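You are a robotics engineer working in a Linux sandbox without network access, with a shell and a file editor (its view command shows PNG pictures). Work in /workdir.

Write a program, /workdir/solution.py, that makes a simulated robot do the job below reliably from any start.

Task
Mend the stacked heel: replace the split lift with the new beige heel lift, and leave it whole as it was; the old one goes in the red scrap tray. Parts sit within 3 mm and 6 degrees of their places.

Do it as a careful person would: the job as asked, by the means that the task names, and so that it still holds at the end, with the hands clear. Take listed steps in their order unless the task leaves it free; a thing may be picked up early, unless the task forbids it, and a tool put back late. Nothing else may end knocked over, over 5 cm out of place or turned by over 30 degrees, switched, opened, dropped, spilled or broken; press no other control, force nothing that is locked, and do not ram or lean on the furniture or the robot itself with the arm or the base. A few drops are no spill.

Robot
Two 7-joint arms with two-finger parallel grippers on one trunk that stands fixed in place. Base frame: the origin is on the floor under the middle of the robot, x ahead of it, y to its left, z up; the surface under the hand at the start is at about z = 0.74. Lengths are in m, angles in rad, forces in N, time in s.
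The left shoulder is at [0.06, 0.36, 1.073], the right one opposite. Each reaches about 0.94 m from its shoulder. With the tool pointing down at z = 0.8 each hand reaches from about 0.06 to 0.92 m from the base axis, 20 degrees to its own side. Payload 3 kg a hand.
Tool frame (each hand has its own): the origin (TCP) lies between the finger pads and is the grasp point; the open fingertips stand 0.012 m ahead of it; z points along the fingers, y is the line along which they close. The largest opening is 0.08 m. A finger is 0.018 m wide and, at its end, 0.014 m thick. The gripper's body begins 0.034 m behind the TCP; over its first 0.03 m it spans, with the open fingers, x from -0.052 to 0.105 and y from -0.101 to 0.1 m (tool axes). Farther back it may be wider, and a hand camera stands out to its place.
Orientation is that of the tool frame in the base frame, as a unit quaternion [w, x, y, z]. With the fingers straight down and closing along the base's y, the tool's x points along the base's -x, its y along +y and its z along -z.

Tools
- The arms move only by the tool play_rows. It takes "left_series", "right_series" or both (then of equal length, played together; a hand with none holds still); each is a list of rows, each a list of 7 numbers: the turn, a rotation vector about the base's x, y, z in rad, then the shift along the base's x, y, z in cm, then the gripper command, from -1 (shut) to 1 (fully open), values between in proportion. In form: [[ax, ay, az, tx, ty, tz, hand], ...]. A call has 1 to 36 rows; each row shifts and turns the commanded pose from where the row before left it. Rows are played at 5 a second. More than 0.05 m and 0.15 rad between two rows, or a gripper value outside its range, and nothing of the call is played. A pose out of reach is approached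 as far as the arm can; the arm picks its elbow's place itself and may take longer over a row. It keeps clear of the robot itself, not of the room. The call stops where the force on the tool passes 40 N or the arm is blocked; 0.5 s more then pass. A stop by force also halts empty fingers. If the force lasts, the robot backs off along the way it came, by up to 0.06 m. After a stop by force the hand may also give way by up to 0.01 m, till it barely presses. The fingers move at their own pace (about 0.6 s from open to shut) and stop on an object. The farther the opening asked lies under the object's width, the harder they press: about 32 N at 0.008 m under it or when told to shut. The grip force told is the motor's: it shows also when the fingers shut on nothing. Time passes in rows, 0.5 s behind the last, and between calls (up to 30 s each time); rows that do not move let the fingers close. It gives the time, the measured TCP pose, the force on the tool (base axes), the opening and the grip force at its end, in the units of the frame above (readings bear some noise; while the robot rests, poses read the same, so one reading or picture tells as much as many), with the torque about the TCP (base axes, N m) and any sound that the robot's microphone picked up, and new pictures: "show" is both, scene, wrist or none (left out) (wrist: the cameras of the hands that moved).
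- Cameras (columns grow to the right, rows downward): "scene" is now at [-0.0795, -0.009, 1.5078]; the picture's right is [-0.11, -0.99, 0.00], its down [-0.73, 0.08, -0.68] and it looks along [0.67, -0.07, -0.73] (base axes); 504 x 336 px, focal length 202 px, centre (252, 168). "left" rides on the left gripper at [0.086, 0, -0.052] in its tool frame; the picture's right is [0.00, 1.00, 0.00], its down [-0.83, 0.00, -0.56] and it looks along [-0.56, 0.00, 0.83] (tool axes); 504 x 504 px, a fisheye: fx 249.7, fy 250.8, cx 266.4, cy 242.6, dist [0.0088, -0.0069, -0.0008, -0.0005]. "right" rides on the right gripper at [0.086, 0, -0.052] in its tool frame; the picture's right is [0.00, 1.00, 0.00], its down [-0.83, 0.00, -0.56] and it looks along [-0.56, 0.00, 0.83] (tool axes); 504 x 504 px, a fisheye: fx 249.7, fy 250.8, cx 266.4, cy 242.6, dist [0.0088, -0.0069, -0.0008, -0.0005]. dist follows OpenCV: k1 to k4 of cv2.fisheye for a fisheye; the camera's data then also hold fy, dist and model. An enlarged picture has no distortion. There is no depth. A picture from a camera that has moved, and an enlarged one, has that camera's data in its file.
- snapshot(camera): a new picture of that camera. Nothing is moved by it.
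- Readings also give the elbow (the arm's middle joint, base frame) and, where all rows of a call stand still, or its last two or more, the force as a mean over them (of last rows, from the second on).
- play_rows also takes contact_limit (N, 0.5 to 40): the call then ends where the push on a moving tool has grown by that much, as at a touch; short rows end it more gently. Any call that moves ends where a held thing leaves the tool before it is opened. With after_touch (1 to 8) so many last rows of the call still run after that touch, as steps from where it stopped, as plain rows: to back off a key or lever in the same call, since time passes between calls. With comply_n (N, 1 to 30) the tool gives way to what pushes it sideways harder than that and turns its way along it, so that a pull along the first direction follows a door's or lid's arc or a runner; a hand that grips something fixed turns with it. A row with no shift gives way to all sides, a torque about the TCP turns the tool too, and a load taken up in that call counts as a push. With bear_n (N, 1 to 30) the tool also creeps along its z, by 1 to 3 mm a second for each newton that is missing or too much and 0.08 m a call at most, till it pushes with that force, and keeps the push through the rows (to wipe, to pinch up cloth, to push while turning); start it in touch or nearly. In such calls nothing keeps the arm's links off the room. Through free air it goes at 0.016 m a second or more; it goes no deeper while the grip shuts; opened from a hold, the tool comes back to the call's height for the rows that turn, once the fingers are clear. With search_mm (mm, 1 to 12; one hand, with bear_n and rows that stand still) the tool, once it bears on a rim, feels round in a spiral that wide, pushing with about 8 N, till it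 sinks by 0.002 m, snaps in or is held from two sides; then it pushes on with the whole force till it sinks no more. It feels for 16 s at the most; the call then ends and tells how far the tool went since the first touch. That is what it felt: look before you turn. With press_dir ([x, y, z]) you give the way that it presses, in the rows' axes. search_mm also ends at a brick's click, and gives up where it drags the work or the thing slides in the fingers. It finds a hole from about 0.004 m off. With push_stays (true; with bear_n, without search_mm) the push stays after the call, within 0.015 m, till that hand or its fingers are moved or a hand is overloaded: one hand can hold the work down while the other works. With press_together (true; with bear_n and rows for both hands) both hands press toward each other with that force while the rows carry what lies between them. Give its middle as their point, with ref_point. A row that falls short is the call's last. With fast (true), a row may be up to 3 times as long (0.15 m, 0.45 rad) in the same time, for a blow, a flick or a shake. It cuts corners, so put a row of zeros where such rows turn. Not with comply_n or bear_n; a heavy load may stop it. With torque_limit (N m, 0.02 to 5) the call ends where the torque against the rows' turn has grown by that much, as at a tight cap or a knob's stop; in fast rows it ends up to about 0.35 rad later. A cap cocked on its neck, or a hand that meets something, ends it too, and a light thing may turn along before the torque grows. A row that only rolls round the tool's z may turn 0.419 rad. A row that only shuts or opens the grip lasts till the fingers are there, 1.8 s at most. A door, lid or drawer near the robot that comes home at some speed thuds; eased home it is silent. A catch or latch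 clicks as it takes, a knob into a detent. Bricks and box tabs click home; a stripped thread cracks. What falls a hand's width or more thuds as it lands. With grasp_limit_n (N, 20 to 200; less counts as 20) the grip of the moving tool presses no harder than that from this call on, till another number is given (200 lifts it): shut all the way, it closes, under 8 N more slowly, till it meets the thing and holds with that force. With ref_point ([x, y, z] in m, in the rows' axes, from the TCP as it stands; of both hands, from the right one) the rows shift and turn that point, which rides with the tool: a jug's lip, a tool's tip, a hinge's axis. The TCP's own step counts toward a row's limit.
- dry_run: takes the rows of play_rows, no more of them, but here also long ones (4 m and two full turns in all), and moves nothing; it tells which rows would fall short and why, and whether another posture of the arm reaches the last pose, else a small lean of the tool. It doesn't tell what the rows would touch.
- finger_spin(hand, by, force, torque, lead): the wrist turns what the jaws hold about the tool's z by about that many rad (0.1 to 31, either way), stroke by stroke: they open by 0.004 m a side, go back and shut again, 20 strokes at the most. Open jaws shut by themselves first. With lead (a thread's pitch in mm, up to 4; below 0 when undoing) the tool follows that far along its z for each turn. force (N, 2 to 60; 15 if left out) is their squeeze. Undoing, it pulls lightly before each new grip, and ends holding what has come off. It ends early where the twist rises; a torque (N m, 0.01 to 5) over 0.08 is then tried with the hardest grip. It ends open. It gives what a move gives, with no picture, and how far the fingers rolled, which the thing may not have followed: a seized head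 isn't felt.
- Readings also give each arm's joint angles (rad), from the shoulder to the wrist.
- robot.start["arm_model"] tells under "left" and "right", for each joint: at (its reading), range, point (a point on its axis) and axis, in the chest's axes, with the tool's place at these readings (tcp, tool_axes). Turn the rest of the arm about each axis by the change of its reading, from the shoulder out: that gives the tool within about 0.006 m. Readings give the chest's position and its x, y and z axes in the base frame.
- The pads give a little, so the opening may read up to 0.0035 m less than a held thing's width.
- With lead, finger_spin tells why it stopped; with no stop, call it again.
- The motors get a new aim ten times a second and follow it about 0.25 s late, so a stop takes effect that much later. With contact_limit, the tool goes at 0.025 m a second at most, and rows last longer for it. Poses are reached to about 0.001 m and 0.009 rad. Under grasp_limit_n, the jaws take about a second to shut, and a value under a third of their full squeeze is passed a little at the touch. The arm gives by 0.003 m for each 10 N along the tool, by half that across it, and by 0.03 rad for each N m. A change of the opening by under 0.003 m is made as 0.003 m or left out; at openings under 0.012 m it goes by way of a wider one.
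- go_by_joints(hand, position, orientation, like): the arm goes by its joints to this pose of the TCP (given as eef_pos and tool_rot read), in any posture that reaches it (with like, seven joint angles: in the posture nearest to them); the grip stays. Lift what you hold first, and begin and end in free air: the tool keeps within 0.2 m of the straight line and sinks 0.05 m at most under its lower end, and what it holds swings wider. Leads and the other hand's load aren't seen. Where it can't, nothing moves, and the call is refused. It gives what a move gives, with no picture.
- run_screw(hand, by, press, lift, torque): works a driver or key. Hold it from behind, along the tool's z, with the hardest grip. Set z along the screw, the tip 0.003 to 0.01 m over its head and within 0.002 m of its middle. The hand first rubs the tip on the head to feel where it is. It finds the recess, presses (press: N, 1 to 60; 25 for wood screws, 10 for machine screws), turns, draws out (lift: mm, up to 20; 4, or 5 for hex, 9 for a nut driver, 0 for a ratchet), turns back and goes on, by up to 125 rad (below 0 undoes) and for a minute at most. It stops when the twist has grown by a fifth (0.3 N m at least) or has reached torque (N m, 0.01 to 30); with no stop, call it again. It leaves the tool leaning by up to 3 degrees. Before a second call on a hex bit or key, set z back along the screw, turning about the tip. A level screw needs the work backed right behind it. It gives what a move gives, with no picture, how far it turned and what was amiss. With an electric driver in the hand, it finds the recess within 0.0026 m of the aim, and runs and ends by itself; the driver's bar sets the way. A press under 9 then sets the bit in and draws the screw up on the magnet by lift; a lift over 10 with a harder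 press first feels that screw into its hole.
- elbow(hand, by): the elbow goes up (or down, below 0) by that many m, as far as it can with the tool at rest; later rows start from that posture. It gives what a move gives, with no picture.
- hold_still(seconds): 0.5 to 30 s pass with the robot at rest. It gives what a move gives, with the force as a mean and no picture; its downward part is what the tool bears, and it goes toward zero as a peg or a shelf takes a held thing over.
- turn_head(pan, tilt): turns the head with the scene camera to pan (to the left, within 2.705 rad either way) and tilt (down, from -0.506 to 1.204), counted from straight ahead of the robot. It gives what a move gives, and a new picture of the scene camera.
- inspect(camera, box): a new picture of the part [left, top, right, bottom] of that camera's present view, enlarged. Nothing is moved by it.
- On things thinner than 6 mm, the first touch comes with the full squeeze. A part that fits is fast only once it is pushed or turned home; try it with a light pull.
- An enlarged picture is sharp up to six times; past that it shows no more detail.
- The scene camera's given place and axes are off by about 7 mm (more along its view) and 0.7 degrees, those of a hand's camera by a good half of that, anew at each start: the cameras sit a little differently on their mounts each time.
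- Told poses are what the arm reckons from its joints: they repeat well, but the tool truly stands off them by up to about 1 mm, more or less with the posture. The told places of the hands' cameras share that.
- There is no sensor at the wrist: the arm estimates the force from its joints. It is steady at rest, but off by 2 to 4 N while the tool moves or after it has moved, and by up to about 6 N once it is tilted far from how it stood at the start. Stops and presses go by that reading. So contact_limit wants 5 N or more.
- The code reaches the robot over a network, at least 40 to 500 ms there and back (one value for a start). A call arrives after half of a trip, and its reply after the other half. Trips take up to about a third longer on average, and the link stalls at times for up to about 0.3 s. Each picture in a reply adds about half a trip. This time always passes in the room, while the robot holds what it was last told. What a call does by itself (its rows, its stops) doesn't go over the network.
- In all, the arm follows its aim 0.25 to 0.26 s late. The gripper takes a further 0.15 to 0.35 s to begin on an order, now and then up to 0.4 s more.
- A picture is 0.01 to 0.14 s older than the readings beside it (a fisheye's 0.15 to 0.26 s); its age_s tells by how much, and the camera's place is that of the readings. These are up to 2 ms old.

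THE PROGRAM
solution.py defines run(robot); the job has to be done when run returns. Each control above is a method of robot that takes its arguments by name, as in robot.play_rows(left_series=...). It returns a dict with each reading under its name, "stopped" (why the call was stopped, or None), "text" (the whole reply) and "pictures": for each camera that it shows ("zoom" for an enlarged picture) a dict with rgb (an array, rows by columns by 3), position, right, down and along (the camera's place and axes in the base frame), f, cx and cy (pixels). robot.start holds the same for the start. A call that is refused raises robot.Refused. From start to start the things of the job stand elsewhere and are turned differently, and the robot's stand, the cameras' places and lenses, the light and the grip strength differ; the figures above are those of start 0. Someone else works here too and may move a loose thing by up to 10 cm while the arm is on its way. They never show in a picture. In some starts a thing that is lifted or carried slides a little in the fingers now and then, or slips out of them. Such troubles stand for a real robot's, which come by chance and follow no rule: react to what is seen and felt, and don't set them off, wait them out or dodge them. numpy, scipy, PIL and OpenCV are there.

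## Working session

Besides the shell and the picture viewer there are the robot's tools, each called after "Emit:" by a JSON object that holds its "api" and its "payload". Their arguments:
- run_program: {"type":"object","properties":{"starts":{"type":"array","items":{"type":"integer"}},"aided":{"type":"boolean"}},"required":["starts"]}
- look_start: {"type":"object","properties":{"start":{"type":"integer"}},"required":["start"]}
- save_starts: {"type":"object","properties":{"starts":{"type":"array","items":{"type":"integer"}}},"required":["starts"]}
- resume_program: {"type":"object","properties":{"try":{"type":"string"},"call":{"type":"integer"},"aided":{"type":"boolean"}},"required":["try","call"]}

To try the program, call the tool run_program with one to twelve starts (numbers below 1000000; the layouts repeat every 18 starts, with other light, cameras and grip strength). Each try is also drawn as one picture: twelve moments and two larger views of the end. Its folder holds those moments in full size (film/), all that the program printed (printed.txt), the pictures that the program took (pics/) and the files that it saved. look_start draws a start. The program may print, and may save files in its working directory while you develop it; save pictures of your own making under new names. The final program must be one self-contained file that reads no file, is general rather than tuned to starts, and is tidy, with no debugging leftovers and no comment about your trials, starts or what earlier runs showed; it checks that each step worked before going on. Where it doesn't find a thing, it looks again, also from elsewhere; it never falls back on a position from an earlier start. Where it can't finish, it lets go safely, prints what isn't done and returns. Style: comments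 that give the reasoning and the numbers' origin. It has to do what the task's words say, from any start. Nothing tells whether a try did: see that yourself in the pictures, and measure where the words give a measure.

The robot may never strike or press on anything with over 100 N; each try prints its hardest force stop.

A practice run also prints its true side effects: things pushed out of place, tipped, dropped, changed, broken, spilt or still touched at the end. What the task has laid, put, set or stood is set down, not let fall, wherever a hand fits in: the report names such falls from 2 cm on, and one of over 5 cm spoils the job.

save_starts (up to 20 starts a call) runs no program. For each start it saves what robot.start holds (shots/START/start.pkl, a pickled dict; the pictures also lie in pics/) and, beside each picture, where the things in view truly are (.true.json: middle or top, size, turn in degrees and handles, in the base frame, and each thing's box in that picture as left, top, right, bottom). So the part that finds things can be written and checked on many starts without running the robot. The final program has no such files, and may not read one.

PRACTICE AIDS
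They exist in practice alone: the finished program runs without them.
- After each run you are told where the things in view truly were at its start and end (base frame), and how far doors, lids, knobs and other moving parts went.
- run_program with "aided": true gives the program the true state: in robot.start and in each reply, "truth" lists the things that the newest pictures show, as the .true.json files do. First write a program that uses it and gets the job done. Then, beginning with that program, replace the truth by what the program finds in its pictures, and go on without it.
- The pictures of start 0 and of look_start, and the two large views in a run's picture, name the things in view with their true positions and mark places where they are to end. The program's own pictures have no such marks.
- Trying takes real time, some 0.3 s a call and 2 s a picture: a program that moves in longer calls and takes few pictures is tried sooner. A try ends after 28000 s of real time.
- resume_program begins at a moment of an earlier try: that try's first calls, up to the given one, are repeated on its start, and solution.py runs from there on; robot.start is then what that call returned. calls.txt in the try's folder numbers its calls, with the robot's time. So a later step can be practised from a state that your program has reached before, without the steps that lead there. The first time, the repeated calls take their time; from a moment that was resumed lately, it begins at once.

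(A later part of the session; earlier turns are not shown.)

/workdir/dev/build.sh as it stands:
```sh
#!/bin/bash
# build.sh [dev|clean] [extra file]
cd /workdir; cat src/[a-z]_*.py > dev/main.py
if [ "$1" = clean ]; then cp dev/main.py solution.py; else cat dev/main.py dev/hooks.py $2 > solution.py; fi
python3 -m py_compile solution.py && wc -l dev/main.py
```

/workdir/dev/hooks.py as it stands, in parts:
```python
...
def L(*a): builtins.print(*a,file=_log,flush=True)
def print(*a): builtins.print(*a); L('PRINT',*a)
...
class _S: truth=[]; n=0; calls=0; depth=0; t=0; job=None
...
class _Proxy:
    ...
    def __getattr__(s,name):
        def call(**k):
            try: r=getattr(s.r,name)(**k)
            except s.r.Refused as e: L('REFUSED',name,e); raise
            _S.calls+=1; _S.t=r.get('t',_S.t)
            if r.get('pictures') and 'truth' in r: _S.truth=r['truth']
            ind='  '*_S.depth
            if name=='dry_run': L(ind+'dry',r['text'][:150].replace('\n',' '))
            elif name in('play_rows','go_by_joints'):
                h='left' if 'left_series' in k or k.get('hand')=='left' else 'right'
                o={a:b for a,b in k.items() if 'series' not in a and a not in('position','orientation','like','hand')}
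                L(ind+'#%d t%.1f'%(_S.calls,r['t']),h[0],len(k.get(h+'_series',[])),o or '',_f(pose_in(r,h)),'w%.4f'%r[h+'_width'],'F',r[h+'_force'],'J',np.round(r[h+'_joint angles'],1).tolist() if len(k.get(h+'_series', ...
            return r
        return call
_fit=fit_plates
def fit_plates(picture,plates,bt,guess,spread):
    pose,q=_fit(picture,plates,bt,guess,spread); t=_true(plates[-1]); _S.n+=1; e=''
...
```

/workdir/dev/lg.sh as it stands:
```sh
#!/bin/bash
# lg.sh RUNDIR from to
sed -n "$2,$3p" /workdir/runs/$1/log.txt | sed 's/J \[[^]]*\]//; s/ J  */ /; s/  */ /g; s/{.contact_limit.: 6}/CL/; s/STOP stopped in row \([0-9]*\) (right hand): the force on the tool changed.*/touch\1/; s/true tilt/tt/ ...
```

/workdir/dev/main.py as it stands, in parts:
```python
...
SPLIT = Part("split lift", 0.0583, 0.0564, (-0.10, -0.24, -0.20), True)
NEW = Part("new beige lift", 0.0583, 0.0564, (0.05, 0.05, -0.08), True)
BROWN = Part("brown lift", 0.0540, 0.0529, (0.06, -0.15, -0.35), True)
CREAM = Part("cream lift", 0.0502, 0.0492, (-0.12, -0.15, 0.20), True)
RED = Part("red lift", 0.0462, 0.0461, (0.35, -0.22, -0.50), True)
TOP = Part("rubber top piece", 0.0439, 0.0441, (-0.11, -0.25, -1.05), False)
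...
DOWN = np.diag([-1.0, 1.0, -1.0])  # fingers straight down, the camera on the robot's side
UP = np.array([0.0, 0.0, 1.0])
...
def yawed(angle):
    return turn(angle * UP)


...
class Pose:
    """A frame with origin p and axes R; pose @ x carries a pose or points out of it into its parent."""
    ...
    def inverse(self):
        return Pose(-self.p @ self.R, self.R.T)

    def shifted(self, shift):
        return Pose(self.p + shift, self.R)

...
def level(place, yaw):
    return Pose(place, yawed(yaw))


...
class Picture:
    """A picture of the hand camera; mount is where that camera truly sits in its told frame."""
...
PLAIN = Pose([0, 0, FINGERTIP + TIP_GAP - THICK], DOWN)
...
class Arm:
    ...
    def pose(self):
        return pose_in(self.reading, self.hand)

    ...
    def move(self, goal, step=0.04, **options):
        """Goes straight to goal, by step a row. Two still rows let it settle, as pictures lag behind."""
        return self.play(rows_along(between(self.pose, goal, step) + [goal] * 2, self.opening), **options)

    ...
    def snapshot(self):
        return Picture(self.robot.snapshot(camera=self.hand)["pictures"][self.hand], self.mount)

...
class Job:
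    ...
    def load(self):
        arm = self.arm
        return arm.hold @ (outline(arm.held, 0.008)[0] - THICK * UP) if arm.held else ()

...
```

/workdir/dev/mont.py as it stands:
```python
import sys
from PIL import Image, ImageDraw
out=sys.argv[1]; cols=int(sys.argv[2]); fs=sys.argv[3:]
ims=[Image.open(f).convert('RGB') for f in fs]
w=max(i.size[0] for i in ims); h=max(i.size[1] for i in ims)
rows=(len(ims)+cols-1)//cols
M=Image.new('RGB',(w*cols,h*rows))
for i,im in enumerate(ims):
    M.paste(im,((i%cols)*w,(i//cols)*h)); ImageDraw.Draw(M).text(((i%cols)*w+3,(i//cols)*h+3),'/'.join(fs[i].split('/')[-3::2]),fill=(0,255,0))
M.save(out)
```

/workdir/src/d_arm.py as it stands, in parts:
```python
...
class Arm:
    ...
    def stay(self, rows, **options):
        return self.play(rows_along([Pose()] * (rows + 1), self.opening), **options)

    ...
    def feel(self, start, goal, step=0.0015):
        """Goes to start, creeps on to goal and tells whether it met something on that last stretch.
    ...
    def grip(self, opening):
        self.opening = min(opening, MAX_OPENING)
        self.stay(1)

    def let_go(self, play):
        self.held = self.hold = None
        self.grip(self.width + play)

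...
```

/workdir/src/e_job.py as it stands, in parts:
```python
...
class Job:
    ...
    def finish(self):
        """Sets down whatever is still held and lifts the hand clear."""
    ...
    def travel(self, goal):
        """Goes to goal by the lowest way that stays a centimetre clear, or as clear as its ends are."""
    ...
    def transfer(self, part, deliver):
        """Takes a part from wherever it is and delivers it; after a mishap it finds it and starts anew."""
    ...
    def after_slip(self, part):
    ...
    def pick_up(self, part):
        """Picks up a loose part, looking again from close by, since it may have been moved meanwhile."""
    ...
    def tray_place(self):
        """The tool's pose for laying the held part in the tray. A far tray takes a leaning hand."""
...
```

```bash
cd /workdir && python3 - <<'E'
p='dev/hooks.py'; s=open(p).read()
s=s.replace('''            if r.get('pictures') and 'truth' in r''','''            if _S.job: _keep()
            if r.get('pictures') and 'truth' in r''')
s=s.replace('''_fit=fit_plates
''','''_PARTS={p.name:p for p in (SPLIT,NEW,BROWN,CREAM,RED,TOP)}
def _enc(x):
    if isinstance(x,Pose): return {'__pose':(x.p.tolist(),x.R.tolist())}
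    if isinstance(x,Part): return '__part'+x.name
    if isinstance(x,np.ndarray): return {'__arr':np.round(x,6).tolist(),'f32':x.dtype==np.float32}
    if isinstance(x,dict): return {_enc(k):_enc(v) for k,v in x.items()}
    if isinstance(x,(list,tuple,set)): return [_enc(v) for v in x]
    return x.item() if isinstance(x,np.generic) else x
def _dec(x):
    if isinstance(x,str) and x.startswith('__part'): return _PARTS[x[6:]]
    if isinstance(x,dict):
        if '__pose' in x: return Pose(x['__pose'][0],np.array(x['__pose'][1]))
        if '__arr' in x: return np.array(x['__arr'],np.float32 if x['f32'] else float)
        return {_dec(k):_dec(v) for k,v in x.items()}
    return [_dec(v) for v in x] if isinstance(x,list) else x
_st=open('states.pkl','wb')
def _keep():
    j=_S.job; a=j.arm
    pickle.dump((_S.calls,_enc(dict(scene=vars(j.scene),job={k:v for k,v in vars(j).items() if k not in('robot','arm','scene')},arm={k:v for k,v in vars(a).items() if k not in('robot','reading','lens')}))),_st); _st.flush()
def _resume(robot,state):
    p=_Proxy(robot); start=dict(robot.start)
    if 'right_eef_pos' not in start: start=dict(robot.hold_still(seconds=0.5))
    start['pictures']=p.snapshot(camera='right')['pictures']; p.start=start
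    job=Job(p); state=_dec(state)
    vars(job.scene).update(state['scene']); vars(job.arm).update(state['arm']); vars(job).update(state['job'])
    return job
_fit=fit_plates
''')
open(p,'w').write(s)
E
cat > dev/resume.py <<'E'
#!/usr/bin/env python3
# resume.py RUNDIR CALL codefile : builds solution.py so that it goes on from that call with the code given
import sys,pickle,subprocess,textwrap
d,call,code=sys.argv[1],int(sys.argv[2]),open(sys.argv[3]).read()
f=open('/workdir/runs/%s/states.pkl'%d,'rb'); st=None
try:
    while True:
        n,s=pickle.load(f)
        if n<=call+int(sys.argv[4] if len(sys.argv)>4 else 0): st=s
except EOFError: pass
open('/tmp/extra.py','w').write('''
def run(robot):
    job=_resume(robot,%r); arm,scene=job.arm,job.scene
    try:
%s
    except Exception: L(traceback.format_exc()); builtins.print(traceback.format_exc()[-500:])
    L('END calls',_S.calls,'t',_S.t)
'''%(st,textwrap.indent(code,' '*8)))
subprocess.run(['/workdir/dev/build.sh','dev','/tmp/extra.py'])
E
chmod +x dev/resume.py
python3 - <<'E'
import sys,pickle,re,numpy as np,cv2
sys.path.insert(0,'/workdir/dev')
from main import *
d='/workdir/runs/012_start0/'
f=pickle.load(open(d+'fit015.pkl','rb')); shot=dict(f['shot']); shot['rgb']=cv2.imdecode(shot['rgb'],1)
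told=Picture(shot,Pose()).told; m=told.inverse()@Pose(*f['camera'])
P=lambda x:{'__pose':(x.p.tolist(),x.R.tolist())}
print([l for l in open(d+'log.txt') if '<find_leaflet' in l or '<find_tray' in l][:2])
st=dict(scene=dict(bench_tint={'__arr':f['bt'].tolist(),'f32':True},stand=P(level([0.57,0.0199,0.7407],0.003)),tray=P(level([0.7906,-0.131,0.7407],0)),stack=[],
  bare={'__arr':[[0.66,-0.17,0.74],[0.67,-0.16,0.74]],'f32':False},lying={}),job={},arm=dict(mount=P(m),opening=0.0))
pickle.dump((99,st),open(d+'states.pkl','wb'))
E
cat > /tmp/c.py <<'E'
arm.move(arm.pose.shifted(0.1*UP))
E
dev/resume.py 012_start0 99 /tmp/c.py; sed -n 97,101p runs/012_start0/calls.txt
```

```text
['  <find_leaflet P(0.5933 0.2049 0.7407 y11.6 t0.0)\n', '  <find_tray P(0.7906 -0.1311 0.7407 y0.2 t0.0)\n']
1305 dev/main.py
97 193.5 s play_rows
98 194.2 s dry_run
99 197.9 s play_rows
100 199.8 s play_rows
101 201.5 s play_rows
```

Emit:
{"api": "resume_program", "payload": {"try": "012_start0", "call": 99, "aided": true}}

```text
start 0: the program ran to its end; ended at 200 s after 2 calls; force stops 0; side effects: hr split was dropped, not set down; picture: runs/013_start0/film.png
truly, at the start (base frame, m): heel lift middle [0.542, 0.104, 0.744], turned 50.0 degrees; heel lift middle [0.57, 0.02, 0.852], turned 0.0 degrees; heel lift middle [0.57, 0.02, 0.86], turned 0.0 degrees; heel lift middle [0.57, 0.02, 0.868], turned 0.0 degrees; rubber top piece middle [0.57, 0.02, 0.876], turned 0.0 degrees; split lift middle [0.57, 0.02, 0.844], turned 0.0 degrees; red scrap tray top [0.79, -0.13, 0.744], turned 0.0 degrees; heel leaflet middle [0.574, 0.298, 0.873], turned 11.0 degrees; scrap tray middle [0.79, -0.13, 0.755], turned 0.0 degrees
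truly, at the end (base frame, m): heel lift middle [0.542, 0.104, 0.744], turned 50.0 degrees; heel lift middle [0.395, -0.066, 0.744], turned 0.0 degrees; heel lift middle [0.47, -0.14, 0.744], turned 0.0 degrees; heel lift middle [0.575, -0.171, 0.744], turned 0.0 degrees; rubber top piece middle [0.381, 0.024, 0.744], turned 0.0 degrees; split lift middle [0.799, -0.138, 0.748], turned 79.0 degrees; red scrap tray top [0.79, -0.13, 0.744], turned 0.0 degrees; scrap tray middle [0.79, -0.13, 0.755], turned 0.0 degrees; ankle strap middle [0.995, -0.155, 0.778], turned 0.0 degrees; left footbed middle [0.995, 0.018, 0.745], turned 0.0 degrees; toe strap middle [1.095, -0.155, 0.761], turned 0.0 degrees; right cork platform middle [1.11, 0.018, 0.75], turned 0.0 degrees
```

```bash
cd /workdir && cat > /tmp/c.py <<'E'
job.after_slip(SPLIT)
job.transfer(SPLIT, job.park)
job.transfer(SPLIT, job.scrap)
job.finish()
E
dev/resume.py 012_start0 99 /tmp/c.py
```

```text
1305 dev/main.py
```

Emit:
{"api": "resume_program", "payload": {"try": "012_start0", "call": 99, "aided": true}}

```text
start 0: the program ran to its end; ended at 268 s after 39 calls; force stops 0; side effects: none; picture: runs/014_start0/film.png
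truly, at the start (base frame, m): heel lift middle [0.542, 0.104, 0.744], turned 50.0 degrees; heel lift middle [0.57, 0.02, 0.852], turned 0.0 degrees; heel lift middle [0.57, 0.02, 0.86], turned 0.0 degrees; heel lift middle [0.57, 0.02, 0.868], turned 0.0 degrees; rubber top piece middle [0.57, 0.02, 0.876], turned 0.0 degrees; split lift middle [0.57, 0.02, 0.844], turned 0.0 degrees; red scrap tray top [0.79, -0.13, 0.744], turned 0.0 degrees; heel leaflet middle [0.574, 0.298, 0.873], turned 11.0 degrees; scrap tray middle [0.79, -0.13, 0.755], turned 0.0 degrees
truly, at the end (base frame, m): heel lift middle [0.542, 0.104, 0.744], turned 50.0 degrees; heel lift middle [0.395, -0.066, 0.744], turned 0.0 degrees; heel lift middle [0.47, -0.14, 0.744], turned 0.0 degrees; heel lift middle [0.575, -0.171, 0.744], turned 0.0 degrees; rubber top piece middle [0.381, 0.024, 0.744], turned 0.0 degrees; split lift middle [0.79, -0.128, 0.748], turned 79.0 degrees; red scrap tray top [0.79, -0.13, 0.744], turned 0.0 degrees; scrap tray middle [0.79, -0.13, 0.755], turned 0.0 degrees; ankle strap middle [0.995, -0.155, 0.778], turned 0.0 degrees; left footbed middle [0.995, 0.018, 0.745], turned 0.0 degrees; toe strap middle [1.095, -0.155, 0.761], turned 0.0 degrees
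```

```bash
cd /workdir && dev/lg.sh 014_start0 14 100 | grep -v -E '^ ?[<>](close_on|measure|plan_grasp|find_b)|dry'
```

```text
 FIT001 split lift 1 ['FLAT'] P(0.7917 -0.1316 0.7527 y78.3 t0.1) q0.74 err [ 0.7 -0.6 0.7] yaw 0.3 tt 0 tint [-0.1 -0.24 -0.39]
>transfer split lift 
 >pick_up split lift
 #8 t208.5 r 1 T(0.7697 -0.1496 0.9797 y-0 t0) w0.0708 F [-1.6, -1.6, -1.8] 
 #9 t212.3 r 15 T(0.7912 -0.1317 0.8038 y78 t0) w0.0708 F [0.5, 0.6, 0.9] 
 FIT002 split lift 1 ['FLAT'] P(0.7916 -0.1313 0.7527 y78.2 t0.1) q0.92 err [ 0.6 -0.3 0.7] yaw 0.2 tt 0 tint [-0.08 -0.2 -1.14]
 #11 t214.8 r 6 T(0.7917 -0.1312 0.7746 y78 t0) w0.0708 F [0.5, -0.6, -1.7] 
 #12 t217.9 r 12 CL T(0.7916 -0.1316 0.7584 y78 t0) w0.0708 F [0.5, -1.2, 1.4] 
 #13 t219.7 r 1 T(0.7917 -0.1316 0.7585 y78 t0) w0.0560 F [0.6, -1.4, 1.3] 
 #14 t221.8 r 7 T(0.7914 -0.1316 0.8035 y78 t0) w0.0560 F [-0.6, -2.4, -1.0] 
 <pick_up True
 >park split lift
 >parking_place
 <parking_place T(0.6597 -0.1700 0.7545 y0 t0)
 #15 t225.1 r 13 T(0.6597 -0.1697 0.7996 y1 t0) w0.0560 F [1.1, -1.5, -0.7] 
 >set_down split lift T(0.6597 -0.1700 0.7545 y0 t0)
 #16 t227.2 r 7 T(0.6597 -0.1705 0.7666 y0 t0) w0.0560 F [1.0, 0.3, -0.3] 
 #17 t231.2 r 19 CL T(0.6604 -0.1701 0.7542 y0 t1) w0.0560 F [0.0, -0.6, -1.8] touch17
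 #18 t232.6 r 1 T(0.6594 -0.1699 0.7543 y0 t1) w0.0632 F [0.6, -0.8, -1.7] 
 #19 t234.7 r 7 T(0.6590 -0.1699 0.7989 y0 t1) w0.0632 F [0.5, -0.2, -0.8] 
 FIT003 split lift 1 ['FLAT'] P(0.6600 -0.1709 0.7487 y0.1 t0.1) q0.92 err [-0. 0.1 0.7] yaw 0.1 tt 0 tint [-0.09 -0.23 -0.74]
 <park True
>transfer split lift 
 >pick_up split lift
 #22 t236.8 r 1 T(0.6590 -0.1699 0.7988 y0 t1) w0.0700 F [0.7, 0.0, -0.9] 
 #23 t238.1 r 3 T(0.6602 -0.1715 0.8001 y0 t0) w0.0700 F [1.0, -0.2, -0.1] 
 FIT004 split lift 1 ['FLAT'] P(0.6603 -0.1709 0.7487 y0.2 t0.1) q0.94 err [0.3 0.1 0.7] yaw 0.2 tt 0 tint [-0.09 -0.23 -0.76]
 #25 t240.7 r 6 T(0.6604 -0.1705 0.7711 y0 t0) w0.0700 F [1.7, -1.5, 0.8] 
 #26 t243.6 r 11 CL T(0.6604 -0.1710 0.7547 y0 t0) w0.0700 F [1.1, -0.8, 0.0] 
 #27 t245.4 r 1 T(0.6602 -0.1711 0.7548 y0 t0) w0.0560 F [2.1, -1.6, -0.4] 
 #28 t247.5 r 7 T(0.6604 -0.1709 0.7996 y0 t0) w0.0560 F [-1.0, 0.5, -1.8] 
 <pick_up True
 >scrap split lift
 >tray_place
 <tray_place T(0.7906 -0.1311 0.7588 y78 t0)
 #30 t251.4 r 13 T(0.7898 -0.1317 0.8491 y77 t0) w0.0560 F [-0.3, -1.6, -1.2] 
 >find_tray
 <find_tray P(0.7908 -0.1276 0.7407 y1.4 t0.0)
 >tray_place
 <tray_place T(0.7908 -0.1277 0.7588 y79 t0)
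 #33 t253.8 r 4 T(0.7910 -0.1277 0.8033 y80 t1) w0.0560 F [1.0, -0.4, -0.2] 
 >set_down split lift T(0.7908 -0.1277 0.7588 y79 t0)
 #34 t255.8 r 7 T(0.7913 -0.1277 0.7712 y79 t0) w0.0560 F [1.0, 1.6, -0.1] 
 #35 t260.0 r 19 CL T(0.7914 -0.1272 0.7586 y79 t0) w0.0560 F [1.6, 1.0, -1.5] touch17
 #36 t261.3 r 1 T(0.7906 -0.1271 0.7586 y79 t0) w0.0632 F [2.6, 1.0, -1.1] 
 #37 t263.4 r 7 T(0.7908 -0.1279 0.8033 y79 t0) w0.0632 F [-1.0, 0.5, -0.9] 
 FIT005 split lift 1 ['FLAT'] P(0.7907 -0.1280 0.7526 y79.0 t0.0) q0.91 err [0.7 0. 0.6] yaw -0.0 tt 0 tint [-0.07 -0.2 -1.15]
 <scrap True
>finish
 #39 t267.8 r 15 T(0.7905 -0.1272 1.0506 y79 t0) w0.0632 F [2.6, -1.5, -2.1] 
END calls 39 t 267.8
```

```bash
cd /workdir && dev/lg.sh 014_start0 1 15; cat runs/014_start0/calls.txt | sed -n 96,106p; ls runs/014_start0 | head -20
```

```text
>after_slip split lift
 #2 t200.7 r 6 T(0.7910 -0.1307 0.8790 y77 t0) w0.0558 F [-0.2, -0.8, -1.8] 
 >search split lift [ 0.7914 -0.1308 0.8498]
 #3 t202.0 r 1 T(0.7910 -0.1306 0.8802 y78 t0) w0.0798 F [-0.5, -1.0, -2.4] thud 
 >overlook [ 0.7914 -0.1308 0.7407] 0.0000
 #4 t205.3 r 13 T(0.7696 -0.1497 0.9797 y-0 t0) w0.0798 F [-1.8, -1.5, -1.6] 
 >spot_plates
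 <spot_plates (P(0.7943 -0.1318 0.7487 y80.0 t0.0), P(0.5903 0.0332 0.7487 y-90.0 t0.0), P(0.7193 -0.2698 0.7487 y90.0 t0.0), P(0.6113 0.0317 0.7487 y-90.0 t0.0))
 >spot_plates
 <spot_plates (P(0.6405 -0.0594 0.8707 y170.0 t0.0), P(0.6675 -0.0414 0.8707 y0.0 t0.0), P(0.6120 -0.0594 0.8707 y130.0 t0.0), P(0.7410 -0.0009 0.8707 y180.0 t0.0))
 >looks_like split lift P(0.7943 -0.1318 0.7487 y80.0 t0.0)
 <looks_like True
 >measure split lift P(0.7943 -0.1318 0.7487 y80.0 t0.0)
 FIT001 split lift 1 ['FLAT'] P(0.7917 -0.1316 0.7527 y78.3 t0.1) q0.74 err [ 0.7 -0.6 0.7] yaw 0.3 tt 0 tint [-0.1 -0.24 -0.39]
 <measure P(0.7917 -0.1316 0.7527 y78.3 t0.1)
96 190.8 s play_rows
97 193.5 s play_rows
98 194.2 s dry_run
99 198.4 s play_rows
100 198.7 s snapshot
101 200.7 s play_rows
102 202.0 s play_rows
103 205.3 s play_rows
104 205.5 s snapshot
105 206.5 s inspect
106 207.2 s dry_run
calls.txt
film
film.png
fit001.pkl
fit002.pkl
fit003.pkl
fit004.pkl
fit005.pkl
log.txt
pics
printed.txt
solution.py
states.pkl
```

```bash
cd /workdir && cat > /tmp/c.py <<'E'
print('width at resume', arm.width)
job.after_slip(SPLIT)
job.transfer(SPLIT, job.scrap)
job.finish()
E
dev/resume.py 012_start0 99 /tmp/c.py
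```

```text
1305 dev/main.py
```

Emit:
{"api": "resume_program", "payload": {"try": "012_start0", "call": 101, "aided": true}}

```text
start 0: the program ran to its end; ended at 243 s after 25 calls; force stops 0; side effects: none; picture: runs/015_start0/film.png
truly, at the start (base frame, m): heel lift middle [0.542, 0.104, 0.744], turned 50.0 degrees; heel lift middle [0.57, 0.02, 0.852], turned 0.0 degrees; heel lift middle [0.57, 0.02, 0.86], turned 0.0 degrees; heel lift middle [0.57, 0.02, 0.868], turned 0.0 degrees; rubber top piece middle [0.57, 0.02, 0.876], turned 0.0 degrees; split lift middle [0.57, 0.02, 0.844], turned 0.0 degrees; red scrap tray top [0.79, -0.13, 0.744], turned 0.0 degrees; heel leaflet middle [0.574, 0.298, 0.873], turned 11.0 degrees; scrap tray middle [0.79, -0.13, 0.755], turned 0.0 degrees
truly, at the end (base frame, m): heel lift middle [0.542, 0.104, 0.744], turned 50.0 degrees; heel lift middle [0.395, -0.066, 0.744], turned 0.0 degrees; heel lift middle [0.47, -0.14, 0.744], turned 0.0 degrees; heel lift middle [0.575, -0.171, 0.744], turned 0.0 degrees; rubber top piece middle [0.381, 0.024, 0.744], turned 0.0 degrees; split lift middle [0.793, -0.129, 0.748], turned 79.0 degrees; red scrap tray top [0.79, -0.13, 0.744], turned 0.0 degrees; scrap tray middle [0.79, -0.13, 0.755], turned 0.0 degrees; ankle strap middle [0.995, -0.155, 0.778], turned 0.0 degrees; left footbed middle [0.995, 0.018, 0.745], turned 0.0 degrees; toe strap middle [1.095, -0.155, 0.761], turned 0.0 degrees
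width at resume 0.0798
```

```bash
cd /workdir && dev/lg.sh 015_start0 1 100 | grep -E '#|FIT'
```

```text
 #2 t203.9 r 6 T(0.7911 -0.1307 0.9096 y78 t0) w0.0000 F [0.2, -0.8, -1.3] 
 #3 t205.4 r 1 T(0.7911 -0.1307 0.9095 y78 t0) w0.0796 F [0.5, -0.9, -1.3] 
 #4 t208.7 r 13 T(0.7695 -0.1495 0.9810 y0 t0) w0.0796 F [0.3, 0.0, -1.6] 
 FIT001 split lift 1 ['FLAT'] P(0.7925 -0.1334 0.7527 y79.1 t0.0) q0.72 err [ 0.5 -0.4 0.7] yaw 0.1 tt 0 tint [-0.1 -0.24 -0.46]
 #8 t211.9 r 1 T(0.7696 -0.1495 0.9809 y0 t0) w0.0706 F [0.0, 0.0, -1.5] 
 #9 t215.7 r 15 T(0.7920 -0.1333 0.8040 y79 t0) w0.0706 F [0.3, -2.3, -0.5] 
 FIT002 split lift 1 ['FLAT'] P(0.7924 -0.1331 0.7527 y79.1 t0.1) q0.92 err [ 0.4 -0. 0.7] yaw 0.1 tt 0 tint [-0.07 -0.2 -1.23]
 #11 t218.2 r 6 T(0.7924 -0.1325 0.7748 y79 t0) w0.0706 F [0.8, -1.0, 1.1] 
 #12 t221.1 r 11 CL T(0.7924 -0.1334 0.7591 y79 t0) w0.0706 F [-0.2, -0.8, 1.0] 
 #13 t222.9 r 1 T(0.7922 -0.1337 0.7593 y79 t0) w0.0560 F [0.9, -0.5, 0.3] 
 #14 t225.0 r 7 T(0.7927 -0.1335 0.8041 y79 t0) w0.0560 F [0.3, -0.1, 0.1] 
 #16 t227.1 r 4 T(0.7906 -0.1306 0.8491 y78 t0) w0.0558 F [-0.6, -0.2, -0.8] 
 #19 t229.5 r 4 T(0.7911 -0.1297 0.8046 y79 t0) w0.0558 F [-1.2, -2.3, 0.0] 
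 #20 t231.6 r 7 T(0.7912 -0.1297 0.7715 y79 t0) w0.0558 F [-0.2, -1.1, -1.8] 
 #21 t235.5 r 19 CL T(0.7916 -0.1290 0.7594 y79 t0) w0.0558 F [-0.6, -1.8, 0.6] touch16
 #22 t236.8 r 1 T(0.7916 -0.1289 0.7593 y79 t0) w0.0628 F [-0.5, -1.9, -0.1] 
 #23 t238.9 r 7 T(0.7916 -0.1294 0.8039 y79 t0) w0.0628 F [-0.1, -0.5, -2.9] 
 FIT003 split lift 1 ['FLAT'] P(0.7937 -0.1291 0.7527 y79.2 t0.1) q0.93 err [ 0.7 -0.1 0.7] yaw 0.2 tt 0 tint [-0.07 -0.2 -1.05]
 #25 t243.2 r 15 T(0.7913 -0.1293 1.0501 y79 t0) w0.0628 F [0.9, -0.4, -0.4] 
```

```bash
cd /workdir && for r in 012 013 014 015; do echo $r $(sed -n 97,102p runs/${r}_start0/calls.txt | tr '\n' ';'); done; cat runs/013_start0/log.txt | cut -c1-200
```

```text
012 97 193.5 s play_rows;98 194.2 s dry_run;99 197.9 s play_rows;100 199.8 s play_rows;101 201.5 s play_rows;102 204.8 s play_rows;
013 97 193.5 s play_rows;98 194.2 s dry_run;99 197.9 s play_rows;100 198.1 s snapshot;101 199.9 s play_rows;
014 97 193.5 s play_rows;98 194.2 s dry_run;99 198.4 s play_rows;100 198.7 s snapshot;101 200.7 s play_rows;102 202.0 s play_rows;
015 97 193.5 s play_rows;98 194.2 s dry_run;99 198.4 s play_rows;100 200.3 s play_rows;101 201.7 s play_rows;102 201.8 s snapshot;
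#2 t199.9 r 5  T(0.7904 -0.1314 0.9973 y78 t0) w0.0000 F [0.1, -0.1, -2.9] J    
END calls 2 t 199.9
```

```bash
cd /workdir && cat > /tmp/c.py <<'E'
print('width at resume', arm.width)
arm.held=SPLIT; arm.hold=PLAIN.inverse()
job.transfer(SPLIT, job.scrap)
job.finish()
E
dev/resume.py 012_start0 112 /tmp/c.py
```

```text
1305 dev/main.py
```

Emit:
{"api": "resume_program", "payload": {"try": "012_start0", "call": 112, "aided": true}}

```text
start 0: the program ran to its end; ended at 264 s after 27 calls; force stops 1, the hardest at 45 N; side effects: none; picture: runs/016_start0/film.png
truly, at the start (base frame, m): heel lift middle [0.542, 0.104, 0.744], turned 50.0 degrees; heel lift middle [0.57, 0.02, 0.852], turned 0.0 degrees; heel lift middle [0.57, 0.02, 0.86], turned 0.0 degrees; heel lift middle [0.57, 0.02, 0.868], turned 0.0 degrees; rubber top piece middle [0.57, 0.02, 0.876], turned 0.0 degrees; split lift middle [0.57, 0.02, 0.844], turned 0.0 degrees; red scrap tray top [0.79, -0.13, 0.744], turned 0.0 degrees; heel leaflet middle [0.574, 0.298, 0.873], turned 11.0 degrees; scrap tray middle [0.79, -0.13, 0.755], turned 0.0 degrees
truly, at the end (base frame, m): heel lift middle [0.542, 0.104, 0.744], turned 50.0 degrees; heel lift middle [0.395, -0.066, 0.744], turned 0.0 degrees; heel lift middle [0.47, -0.14, 0.744], turned 0.0 degrees; heel lift middle [0.575, -0.171, 0.744], turned 0.0 degrees; rubber top piece middle [0.381, 0.024, 0.744], turned 0.0 degrees; split lift middle [0.792, -0.128, 0.748], turned 79.0 degrees; red scrap tray top [0.791, -0.13, 0.744], turned 0.0 degrees; scrap tray middle [0.791, -0.13, 0.755], turned 0.0 degrees; ankle strap middle [0.995, -0.155, 0.778], turned 0.0 degrees; left footbed middle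 [0.995, 0.018, 0.745], turned 0.0 degrees; toe strap middle [1.095, -0.155, 0.761], turned 0.0 degrees
width at resume 0.0
The split lift slipped out of the fingers; looking for it.
```

```bash
cd /workdir && sed -n 97,102p runs/016_start0/calls.txt | tr '\n' ';'; dev/lg.sh 016_start0 1 100 | grep -E '#|FIT'
```

```text
97 193.5 s play_rows;98 194.2 s dry_run;99 198.4 s play_rows;100 200.3 s play_rows;101 201.7 s play_rows;102 205.0 s play_rows; #3 t221.9 r 4 T(0.7906 -0.1308 0.8480 y78 t0) w0.0000 F [1.6, -0.2, -1.8] 
 #4 t223.8 r 6 T(0.7911 -0.1306 0.8778 y78 t0) w0.0000 F [-0.3, -0.1, -1.1] 
 #5 t225.3 r 1 T(0.7910 -0.1305 0.8780 y78 t0) w0.0796 F [-0.6, 0.0, -1.9] 
 #6 t228.7 r 13 T(0.7691 -0.1498 0.9807 y-0 t0) w0.0796 F [-0.1, 1.0, -1.3] 
 FIT001 split lift 1 ['FLAT'] P(0.7821 -0.1275 0.7527 y98.7 t0.0) q0.73 err [ 1.1 -0.5 0.7] yaw -0.3 tt 0 tint [-0.1 -0.24 -0.47]
 #10 t231.8 r 1 T(0.7692 -0.1498 0.9807 y-0 t0) w0.0708 F [0.0, 1.0, -1.4] 
 #11 t235.7 r 16 T(0.7816 -0.1275 0.8045 y99 t0) w0.0708 F [0.0, -2.0, 0.1] 
 FIT002 split lift 1 ['FLAT'] P(0.7819 -0.1275 0.7526 y98.7 t0.0) q0.90 err [ 0.9 -0.5 0.6] yaw -0.3 tt 0 tint [-0.06 -0.19 -1.07]
 #13 t238.3 r 6 T(0.7820 -0.1276 0.7743 y98 t0) w0.0708 F [1.2, -0.5, 0.9] 
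 #14 t241.4 r 12 CL T(0.7818 -0.1271 0.7581 y99 t0) w0.0708 F [1.1, -1.1, -0.7] 
 #15 t243.2 r 1 T(0.7818 -0.1271 0.7581 y99 t0) w0.0560 F [1.2, -1.2, -0.5] 
 #16 t245.3 r 7 T(0.7816 -0.1265 0.8034 y99 t0) w0.0560 F [0.6, 0.0, -1.3] 
 #18 t247.5 r 5 T(0.7908 -0.1315 0.8475 y78 t0) w0.0560 F [-0.8, -0.8, -1.8] 
 #21 t249.9 r 4 T(0.7925 -0.1268 0.8033 y80 t0) w0.0560 F [1.1, -1.9, -0.2] 
 #22 t252.1 r 7 T(0.7919 -0.1272 0.7706 y80 t0) w0.0560 F [-0.6, -0.8, 0.9] 
 #23 t256.1 r 19 CL T(0.7931 -0.1269 0.7582 y80 t0) w0.0560 F [0.6, -1.1, 2.0] touch17
 #24 t257.4 r 1 T(0.7919 -0.1278 0.7584 y80 t0) w0.0632 F [0.9, -1.4, 2.0] 
 #25 t259.5 r 7 T(0.7921 -0.1270 0.8030 y80 t0) w0.0632 F [0.3, -0.5, -2.7] 
 FIT003 split lift 1 ['FLAT'] P(0.7924 -0.1280 0.7527 y79.6 t0.1) q0.94 err [ 0.4 -0. 0.7] yaw 0.6 tt 0 tint [-0.07 -0.2 -1.05]
 #27 t263.9 r 15 T(0.7916 -0.1273 1.0498 y80 t0) w0.0632 F [1.7, 1.9, 0.1] 
```

```bash
cd /workdir && cat > /tmp/c.py <<'E'
job.after_slip(SPLIT)
job.pick_up(SPLIT)
tool=job.tray_place()
job.travel(tool.shifted(0.09*UP))
job.travel(tool.shifted(0.045*UP))
arm.feel(tool.shifted(0.012*UP), tool.shifted(0.004*UP))
arm.let_go(0.007)
job.finish()
E
dev/resume.py 012_start0 99 /tmp/c.py
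```

```text
1305 dev/main.py
```

Emit:
{"api": "resume_program", "payload": {"try": "012_start0", "call": 101, "aided": true}}

```text
start 0: the program ran to its end; ended at 239 s after 21 calls; force stops 0; side effects: none; picture: runs/017_start0/film.png
truly, at the start (base frame, m): heel lift middle [0.542, 0.104, 0.744], turned 50.0 degrees; heel lift middle [0.57, 0.02, 0.852], turned 0.0 degrees; heel lift middle [0.57, 0.02, 0.86], turned 0.0 degrees; heel lift middle [0.57, 0.02, 0.868], turned 0.0 degrees; rubber top piece middle [0.57, 0.02, 0.876], turned 0.0 degrees; split lift middle [0.57, 0.02, 0.844], turned 0.0 degrees; red scrap tray top [0.79, -0.13, 0.744], turned 0.0 degrees; heel leaflet middle [0.574, 0.298, 0.873], turned 11.0 degrees; scrap tray middle [0.79, -0.13, 0.755], turned 0.0 degrees
truly, at the end (base frame, m): heel lift middle [0.542, 0.104, 0.744], turned 50.0 degrees; heel lift middle [0.395, -0.066, 0.744], turned 0.0 degrees; heel lift middle [0.47, -0.14, 0.744], turned 0.0 degrees; heel lift middle [0.575, -0.171, 0.744], turned 0.0 degrees; rubber top piece middle [0.381, 0.024, 0.744], turned 0.0 degrees; split lift middle [0.79, -0.131, 0.748], turned 78.0 degrees; red scrap tray top [0.79, -0.13, 0.744], turned 0.0 degrees; scrap tray middle [0.79, -0.13, 0.755], turned 0.0 degrees; ankle strap middle [0.995, -0.155, 0.778], turned 0.0 degrees; left footbed middle [0.995, 0.018, 0.745], turned 0.0 degrees; toe strap middle [1.095, -0.155, 0.761], turned 0.0 degrees
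```

```bash
cd /workdir && sed -n 97,102p runs/017_start0/calls.txt | tr '\n' ';'; dev/lg.sh 017_start0 1 100 | grep -E '#|FIT' | tail -8
```

```text
97 193.5 s play_rows;98 194.2 s dry_run;99 198.4 s play_rows;100 200.3 s play_rows;101 201.7 s play_rows;102 201.8 s snapshot; #13 t222.9 r 1 T(0.7923 -0.1327 0.7588 y79 t0) w0.0560 F [0.8, 1.8, -1.1] 
 #14 t225.0 r 7 T(0.7924 -0.1327 0.8036 y79 t0) w0.0560 F [0.5, -0.2, -0.9] 
#16 t227.0 r 4 T(0.7905 -0.1307 0.8492 y78 t0) w0.0560 F [0.0, 0.4, -0.2] 
#17 t228.5 r 4 T(0.7905 -0.1313 0.8031 y78 t0) w0.0560 F [0.5, -2.5, -0.6] 
#18 t230.6 r 7 T(0.7911 -0.1303 0.7706 y78 t0) w0.0560 F [0.4, -2.4, -1.0] 
#19 t233.1 r 9 CL T(0.7906 -0.1306 0.7632 y78 t1) w0.0560 F [1.1, -1.3, 0.5] 
#20 t234.7 r 1 T(0.7905 -0.1306 0.7631 y78 t1) w0.0628 F [1.1, -1.5, 0.7] 
 #21 t238.8 r 17 T(0.7903 -0.1311 1.0498 y78 t1) w0.0628 F [-0.2, -0.3, -1.5] 
```

```bash
cd /workdir && cat > /tmp/c.py <<'E'
arm.stay(5)
job.finish()
E
dev/resume.py 012_start0 99 /tmp/c.py
```

```text
1305 dev/main.py
```

Emit:
{"api": "resume_program", "payload": {"try": "012_start0", "call": 101, "aided": true}}

```text
start 0: the program ran to its end; ended at 208 s after 3 calls; force stops 0; side effects: hr split was dropped, not set down; picture: runs/018_start0/film.png
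truly, at the start (base frame, m): heel lift middle [0.542, 0.104, 0.744], turned 50.0 degrees; heel lift middle [0.57, 0.02, 0.852], turned 0.0 degrees; heel lift middle [0.57, 0.02, 0.86], turned 0.0 degrees; heel lift middle [0.57, 0.02, 0.868], turned 0.0 degrees; rubber top piece middle [0.57, 0.02, 0.876], turned 0.0 degrees; split lift middle [0.57, 0.02, 0.844], turned 0.0 degrees; red scrap tray top [0.79, -0.13, 0.744], turned 0.0 degrees; heel leaflet middle [0.574, 0.298, 0.873], turned 11.0 degrees; scrap tray middle [0.79, -0.13, 0.755], turned 0.0 degrees
truly, at the end (base frame, m): heel lift middle [0.542, 0.104, 0.744], turned 50.0 degrees; heel lift middle [0.395, -0.066, 0.744], turned 0.0 degrees; heel lift middle [0.47, -0.14, 0.744], turned 0.0 degrees; heel lift middle [0.575, -0.171, 0.744], turned 0.0 degrees; rubber top piece middle [0.381, 0.024, 0.744], turned 0.0 degrees; split lift middle [0.792, -0.133, 0.748], turned 79.0 degrees; red scrap tray top [0.79, -0.13, 0.744], turned 0.0 degrees; scrap tray middle [0.79, -0.13, 0.755], turned 0.0 degrees; ankle strap middle [0.995, -0.155, 0.778], turned 0.0 degrees; left footbed middle [0.995, 0.018, 0.745], turned 0.0 degrees; toe strap middle [1.095, -0.155, 0.761], turned 0.0 degrees
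```

```bash
cd /workdir && cat > /tmp/c.py <<'E'
arm.move(Pose([0.796,-0.136,0.915],yawed(1.37)@DOWN),0.02)
print('width',arm.width)
arm.grip(0.08)
job.after_slip(SPLIT)
job.transfer(SPLIT, job.scrap)
job.finish()
E
dev/resume.py 012_start0 99 /tmp/c.py
```

```text
1305 dev/main.py
```

Emit:
{"api": "resume_program", "payload": {"try": "012_start0", "call": 97, "aided": true}}

```text
start 0: the program ran to its end; ended at 240 s after 27 calls; force stops 0; side effects: hr split was dropped, not set down; picture: runs/019_start0/film.png
truly, at the start (base frame, m): heel lift middle [0.542, 0.104, 0.744], turned 50.0 degrees; heel lift middle [0.57, 0.02, 0.852], turned 0.0 degrees; heel lift middle [0.57, 0.02, 0.86], turned 0.0 degrees; heel lift middle [0.57, 0.02, 0.868], turned 0.0 degrees; rubber top piece middle [0.57, 0.02, 0.876], turned 0.0 degrees; split lift middle [0.57, 0.02, 0.844], turned 0.0 degrees; red scrap tray top [0.79, -0.13, 0.744], turned 0.0 degrees; heel leaflet middle [0.574, 0.298, 0.873], turned 11.0 degrees; scrap tray middle [0.79, -0.13, 0.755], turned 0.0 degrees
truly, at the end (base frame, m): heel lift middle [0.542, 0.104, 0.744], turned 50.0 degrees; heel lift middle [0.395, -0.066, 0.744], turned 0.0 degrees; heel lift middle [0.47, -0.14, 0.744], turned 0.0 degrees; heel lift middle [0.575, -0.171, 0.744], turned 0.0 degrees; rubber top piece middle [0.381, 0.024, 0.744], turned 0.0 degrees; split lift middle [0.791, -0.128, 0.748], turned 79.0 degrees; red scrap tray top [0.79, -0.13, 0.744], turned 0.0 degrees; scrap tray middle [0.79, -0.13, 0.755], turned 0.0 degrees; ankle strap middle [0.995, -0.155, 0.778], turned 0.0 degrees; left footbed middle [0.995, 0.018, 0.745], turned 0.0 degrees; toe strap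 middle [1.095, -0.155, 0.761], turned 0.0 degrees
width 0.0016
```

```bash
cd /workdir && dev/lg.sh 019_start0 1 100 220 | grep -E '#|FIT'
```

```text
#2 t197.6 r 16 T(0.7970 -0.1363 0.9151 y79 t0) w0.0016 F [0.7, -1.2, -0.5] STOP stopped in row 16 (right hand): the held thing left the tool; the commanded pose is now the measured one thud 
#3 t199.4 r 1 T(0.7969 -0.1361 0.9152 y79 t0) w0.0800 F [0.7, -1.3, 0.2] 
 #4 t201.4 r 6 T(0.7966 -0.1363 0.9455 y79 t0) w0.0800 F [-0.6, 0.4, -1.6] 
 #5 t202.3 r 1 T(0.7966 -0.1363 0.9454 y79 t0) w0.0800 F [-0.5, 0.5, -1.6] 
 #6 t205.6 r 13 T(0.7715 -0.1553 0.9806 y0 t0) w0.0800 F [1.0, -0.7, -0.4] 
 FIT001 split lift 1 ['FLAT'] P(0.8013 -0.1376 0.7527 y79.7 t0.1) q0.73 err [1.3 0.4 0.7] yaw 0.7 tt 0 tint [-0.1 -0.25 -0.4 ]
 #10 t208.8 r 1 T(0.7715 -0.1553 0.9804 y0 t0) w0.0700 F [1.1, -0.8, -0.4] 
 #11 t212.6 r 15 T(0.8013 -0.1376 0.8035 y80 t0) w0.0700 F [2.9, -1.3, 1.3] 
 FIT002 split lift 1 ['FLAT'] P(0.8009 -0.1374 0.7527 y79.5 t0.1) q0.94 err [0.9 0.6 0.7] yaw 0.5 tt 0 tint [-0.08 -0.22 -1.16]
 #13 t215.1 r 6 T(0.8013 -0.1374 0.7748 y79 t0) w0.0700 F [0.3, -1.1, -1.4] 
 #14 t218.0 r 11 CL T(0.8004 -0.1370 0.7589 y79 t1) w0.0700 F [0.2, -1.6, 1.7] 
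 #15 t219.8 r 1 T(0.8004 -0.1370 0.7590 y79 t1) w0.0560 F [0.3, -1.5, 2.1] 
 #16 t221.9 r 7 T(0.8003 -0.1377 0.8039 y79 t1) w0.0560 F [-0.3, -1.6, -1.2] 
 #18 t224.0 r 4 T(0.7906 -0.1298 0.8496 y78 t0) w0.0560 F [-0.6, -0.1, -1.3] 
 #21 t226.4 r 4 T(0.7910 -0.1292 0.8035 y79 t1) w0.0558 F [-0.5, -2.0, -1.6] 
 #22 t228.5 r 7 T(0.7910 -0.1279 0.7710 y79 t1) w0.0558 F [-0.1, -2.1, -2.5] 
 #23 t231.7 r 19 CL T(0.7918 -0.1283 0.7629 y79 t0) w0.0558 F [-0.6, -1.8, -1.4] touch13
 #24 t233.0 r 1 T(0.7911 -0.1280 0.7631 y79 t0) w0.0628 F [-0.8, -0.6, -1.7] 
 #25 t235.1 r 7 T(0.7907 -0.1284 0.8074 y79 t0) w0.0628 F [-1.3, -1.4, -1.9] 
 FIT003 split lift 1 ['FLAT'] P(0.7915 -0.1282 0.7527 y78.7 t0.1) q0.93 err [ 0.5 -0.2 0.7] yaw -0.3 tt 0 tint [-0.07 -0.22 -1.09]
 #27 t239.5 r 15 T(0.7909 -0.1281 1.0509 y79 t0) w0.0628 F [0.2, -0.1, -1.4] 
```

```bash
cd /workdir && cat > /tmp/c.py <<'E'
arm.move(Pose([0.796,-0.136,0.92],yawed(1.37)@DOWN),0.02)
print('width',arm.width)
arm.grip(0.08)
job.after_slip(SPLIT)
job.transfer(SPLIT, job.scrap)
job.finish()
E
dev/resume.py 012_start0 99 /tmp/c.py
```

```text
1305 dev/main.py
```

Emit:
{"api": "resume_program", "payload": {"try": "014_start0", "call": 101, "aided": true}}

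```text
start 0: the program ran to its end; ended at 244 s after 27 calls; force stops 0; side effects: hr split was dropped, not set down; picture: runs/020_start0/film.png
truly, at the start (base frame, m): heel lift middle [0.542, 0.104, 0.744], turned 50.0 degrees; heel lift middle [0.57, 0.02, 0.852], turned 0.0 degrees; heel lift middle [0.57, 0.02, 0.86], turned 0.0 degrees; heel lift middle [0.57, 0.02, 0.868], turned 0.0 degrees; rubber top piece middle [0.57, 0.02, 0.876], turned 0.0 degrees; split lift middle [0.57, 0.02, 0.844], turned 0.0 degrees; red scrap tray top [0.79, -0.13, 0.744], turned 0.0 degrees; heel leaflet middle [0.574, 0.298, 0.873], turned 11.0 degrees; scrap tray middle [0.79, -0.13, 0.755], turned 0.0 degrees
truly, at the end (base frame, m): heel lift middle [0.542, 0.104, 0.744], turned 50.0 degrees; heel lift middle [0.395, -0.066, 0.744], turned 0.0 degrees; heel lift middle [0.47, -0.14, 0.744], turned 0.0 degrees; heel lift middle [0.575, -0.171, 0.744], turned 0.0 degrees; rubber top piece middle [0.381, 0.024, 0.744], turned 0.0 degrees; split lift middle [0.792, -0.128, 0.748], turned 79.0 degrees; red scrap tray top [0.79, -0.13, 0.744], turned 0.0 degrees; scrap tray middle [0.79, -0.13, 0.755], turned 0.0 degrees; ankle strap middle [0.995, -0.155, 0.778], turned 0.0 degrees; left footbed middle [0.995, 0.018, 0.745], turned 0.0 degrees; toe strap middle [1.095, -0.155, 0.761], turned 0.0 degrees
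width 0.0558
```

```bash
cd /workdir && dev/lg.sh 020_start0 1 100 220 | grep -E '#|FIT' | sed -n '1,3p;14,30p'
```

```text
#2 t202.7 r 5 T(0.7963 -0.1360 0.9196 y78 t0) w0.0558 F [0.0, 0.0, -1.5] 
#3 t204.0 r 1 T(0.7963 -0.1360 0.9196 y78 t0) w0.0798 F [0.2, 0.0, -1.1] thud 
 #4 t205.9 r 6 T(0.7962 -0.1360 0.9498 y78 t0) w0.0798 F [0.0, -0.4, -1.6] 
 #18 t228.4 r 4 T(0.7902 -0.1313 0.8485 y78 t0) w0.0560 F [-0.2, -1.9, -2.1] 
 #21 t230.8 r 4 T(0.7911 -0.1290 0.8033 y78 t0) w0.0560 F [0.8, -2.7, -1.5] 
 #22 t232.9 r 7 T(0.7911 -0.1292 0.7713 y79 t0) w0.0560 F [-0.1, -0.8, 0.5] 
 #23 t235.9 r 19 CL T(0.7915 -0.1284 0.7636 y79 t0) w0.0560 F [-1.7, -1.2, 0.3] touch11
 #24 t237.5 r 1 T(0.7915 -0.1284 0.7636 y79 t0) w0.0628 F [-1.7, -1.3, 0.0] 
 #25 t239.6 r 7 T(0.7911 -0.1287 0.8084 y79 t0) w0.0628 F [0.4, -0.7, -2.0] 
 FIT003 split lift 1 ['FLAT'] P(0.7924 -0.1280 0.7527 y79.0 t0.0) q0.92 err [ 0.4 -0. 0.7] yaw -0.0 tt 0 tint [-0.07 -0.21 -1.03]
 #27 t243.9 r 15 T(0.7905 -0.1284 1.0508 y79 t0) w0.0628 F [0.3, -1.2, -1.2] 
```

```bash
cd /workdir && ls runs/020_start0/pics | grep png; dev/lg.sh 020_start0 1 100 220 | grep -E '#|FIT' | sed -n '4,13p'; python3 dev/mont.py /tmp/m.png 3 $(ls runs/020_start0/pics/*.png | tail -6)
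```

```text
132_right.png
139_right.png
140_zoom.png
145_zoom.png
153_right.png
160_zoom.png
 #5 t206.8 r 1 T(0.7962 -0.1361 0.9497 y78 t0) w0.0798 F [0.3, -0.4, -1.8] 
 #6 t210.1 r 13 T(0.7708 -0.1550 0.9809 y0 t0) w0.0798 F [-0.1, 0.5, -2.0] 
 FIT001 split lift 1 ['FLAT'] P(0.7969 -0.1355 0.7527 y78.1 t0.1) q0.74 err [ 0.9 -0.5 0.7] yaw 0.1 tt 0 tint [-0.1 -0.24 -0.38]
 #10 t213.2 r 1 T(0.7708 -0.1550 0.9808 y0 t0) w0.0708 F [-0.1, 0.6, -1.7] 
 #11 t216.9 r 15 T(0.7972 -0.1353 0.8039 y78 t0) w0.0708 F [1.3, -1.3, 1.8] 
 FIT002 split lift 1 ['FLAT'] P(0.7965 -0.1352 0.7527 y78.1 t0.1) q0.93 err [ 0.5 -0.2 0.7] yaw 0.1 tt 0 tint [-0.08 -0.2 -1.2 ]
 #13 t219.4 r 6 T(0.7968 -0.1348 0.7746 y78 t0) w0.0708 F [0.8, -1.4, -1.9] 
 #14 t222.4 r 11 CL T(0.7959 -0.1358 0.7587 y78 t0) w0.0708 F [-0.4, -1.0, -1.2] 
 #15 t224.3 r 1 T(0.7959 -0.1358 0.7588 y78 t0) w0.0560 F [-0.3, -0.8, -1.4] 
 #16 t226.4 r 7 T(0.7958 -0.1358 0.8042 y78 t0) w0.0560 F [-0.8, -0.9, -3.6] 
```

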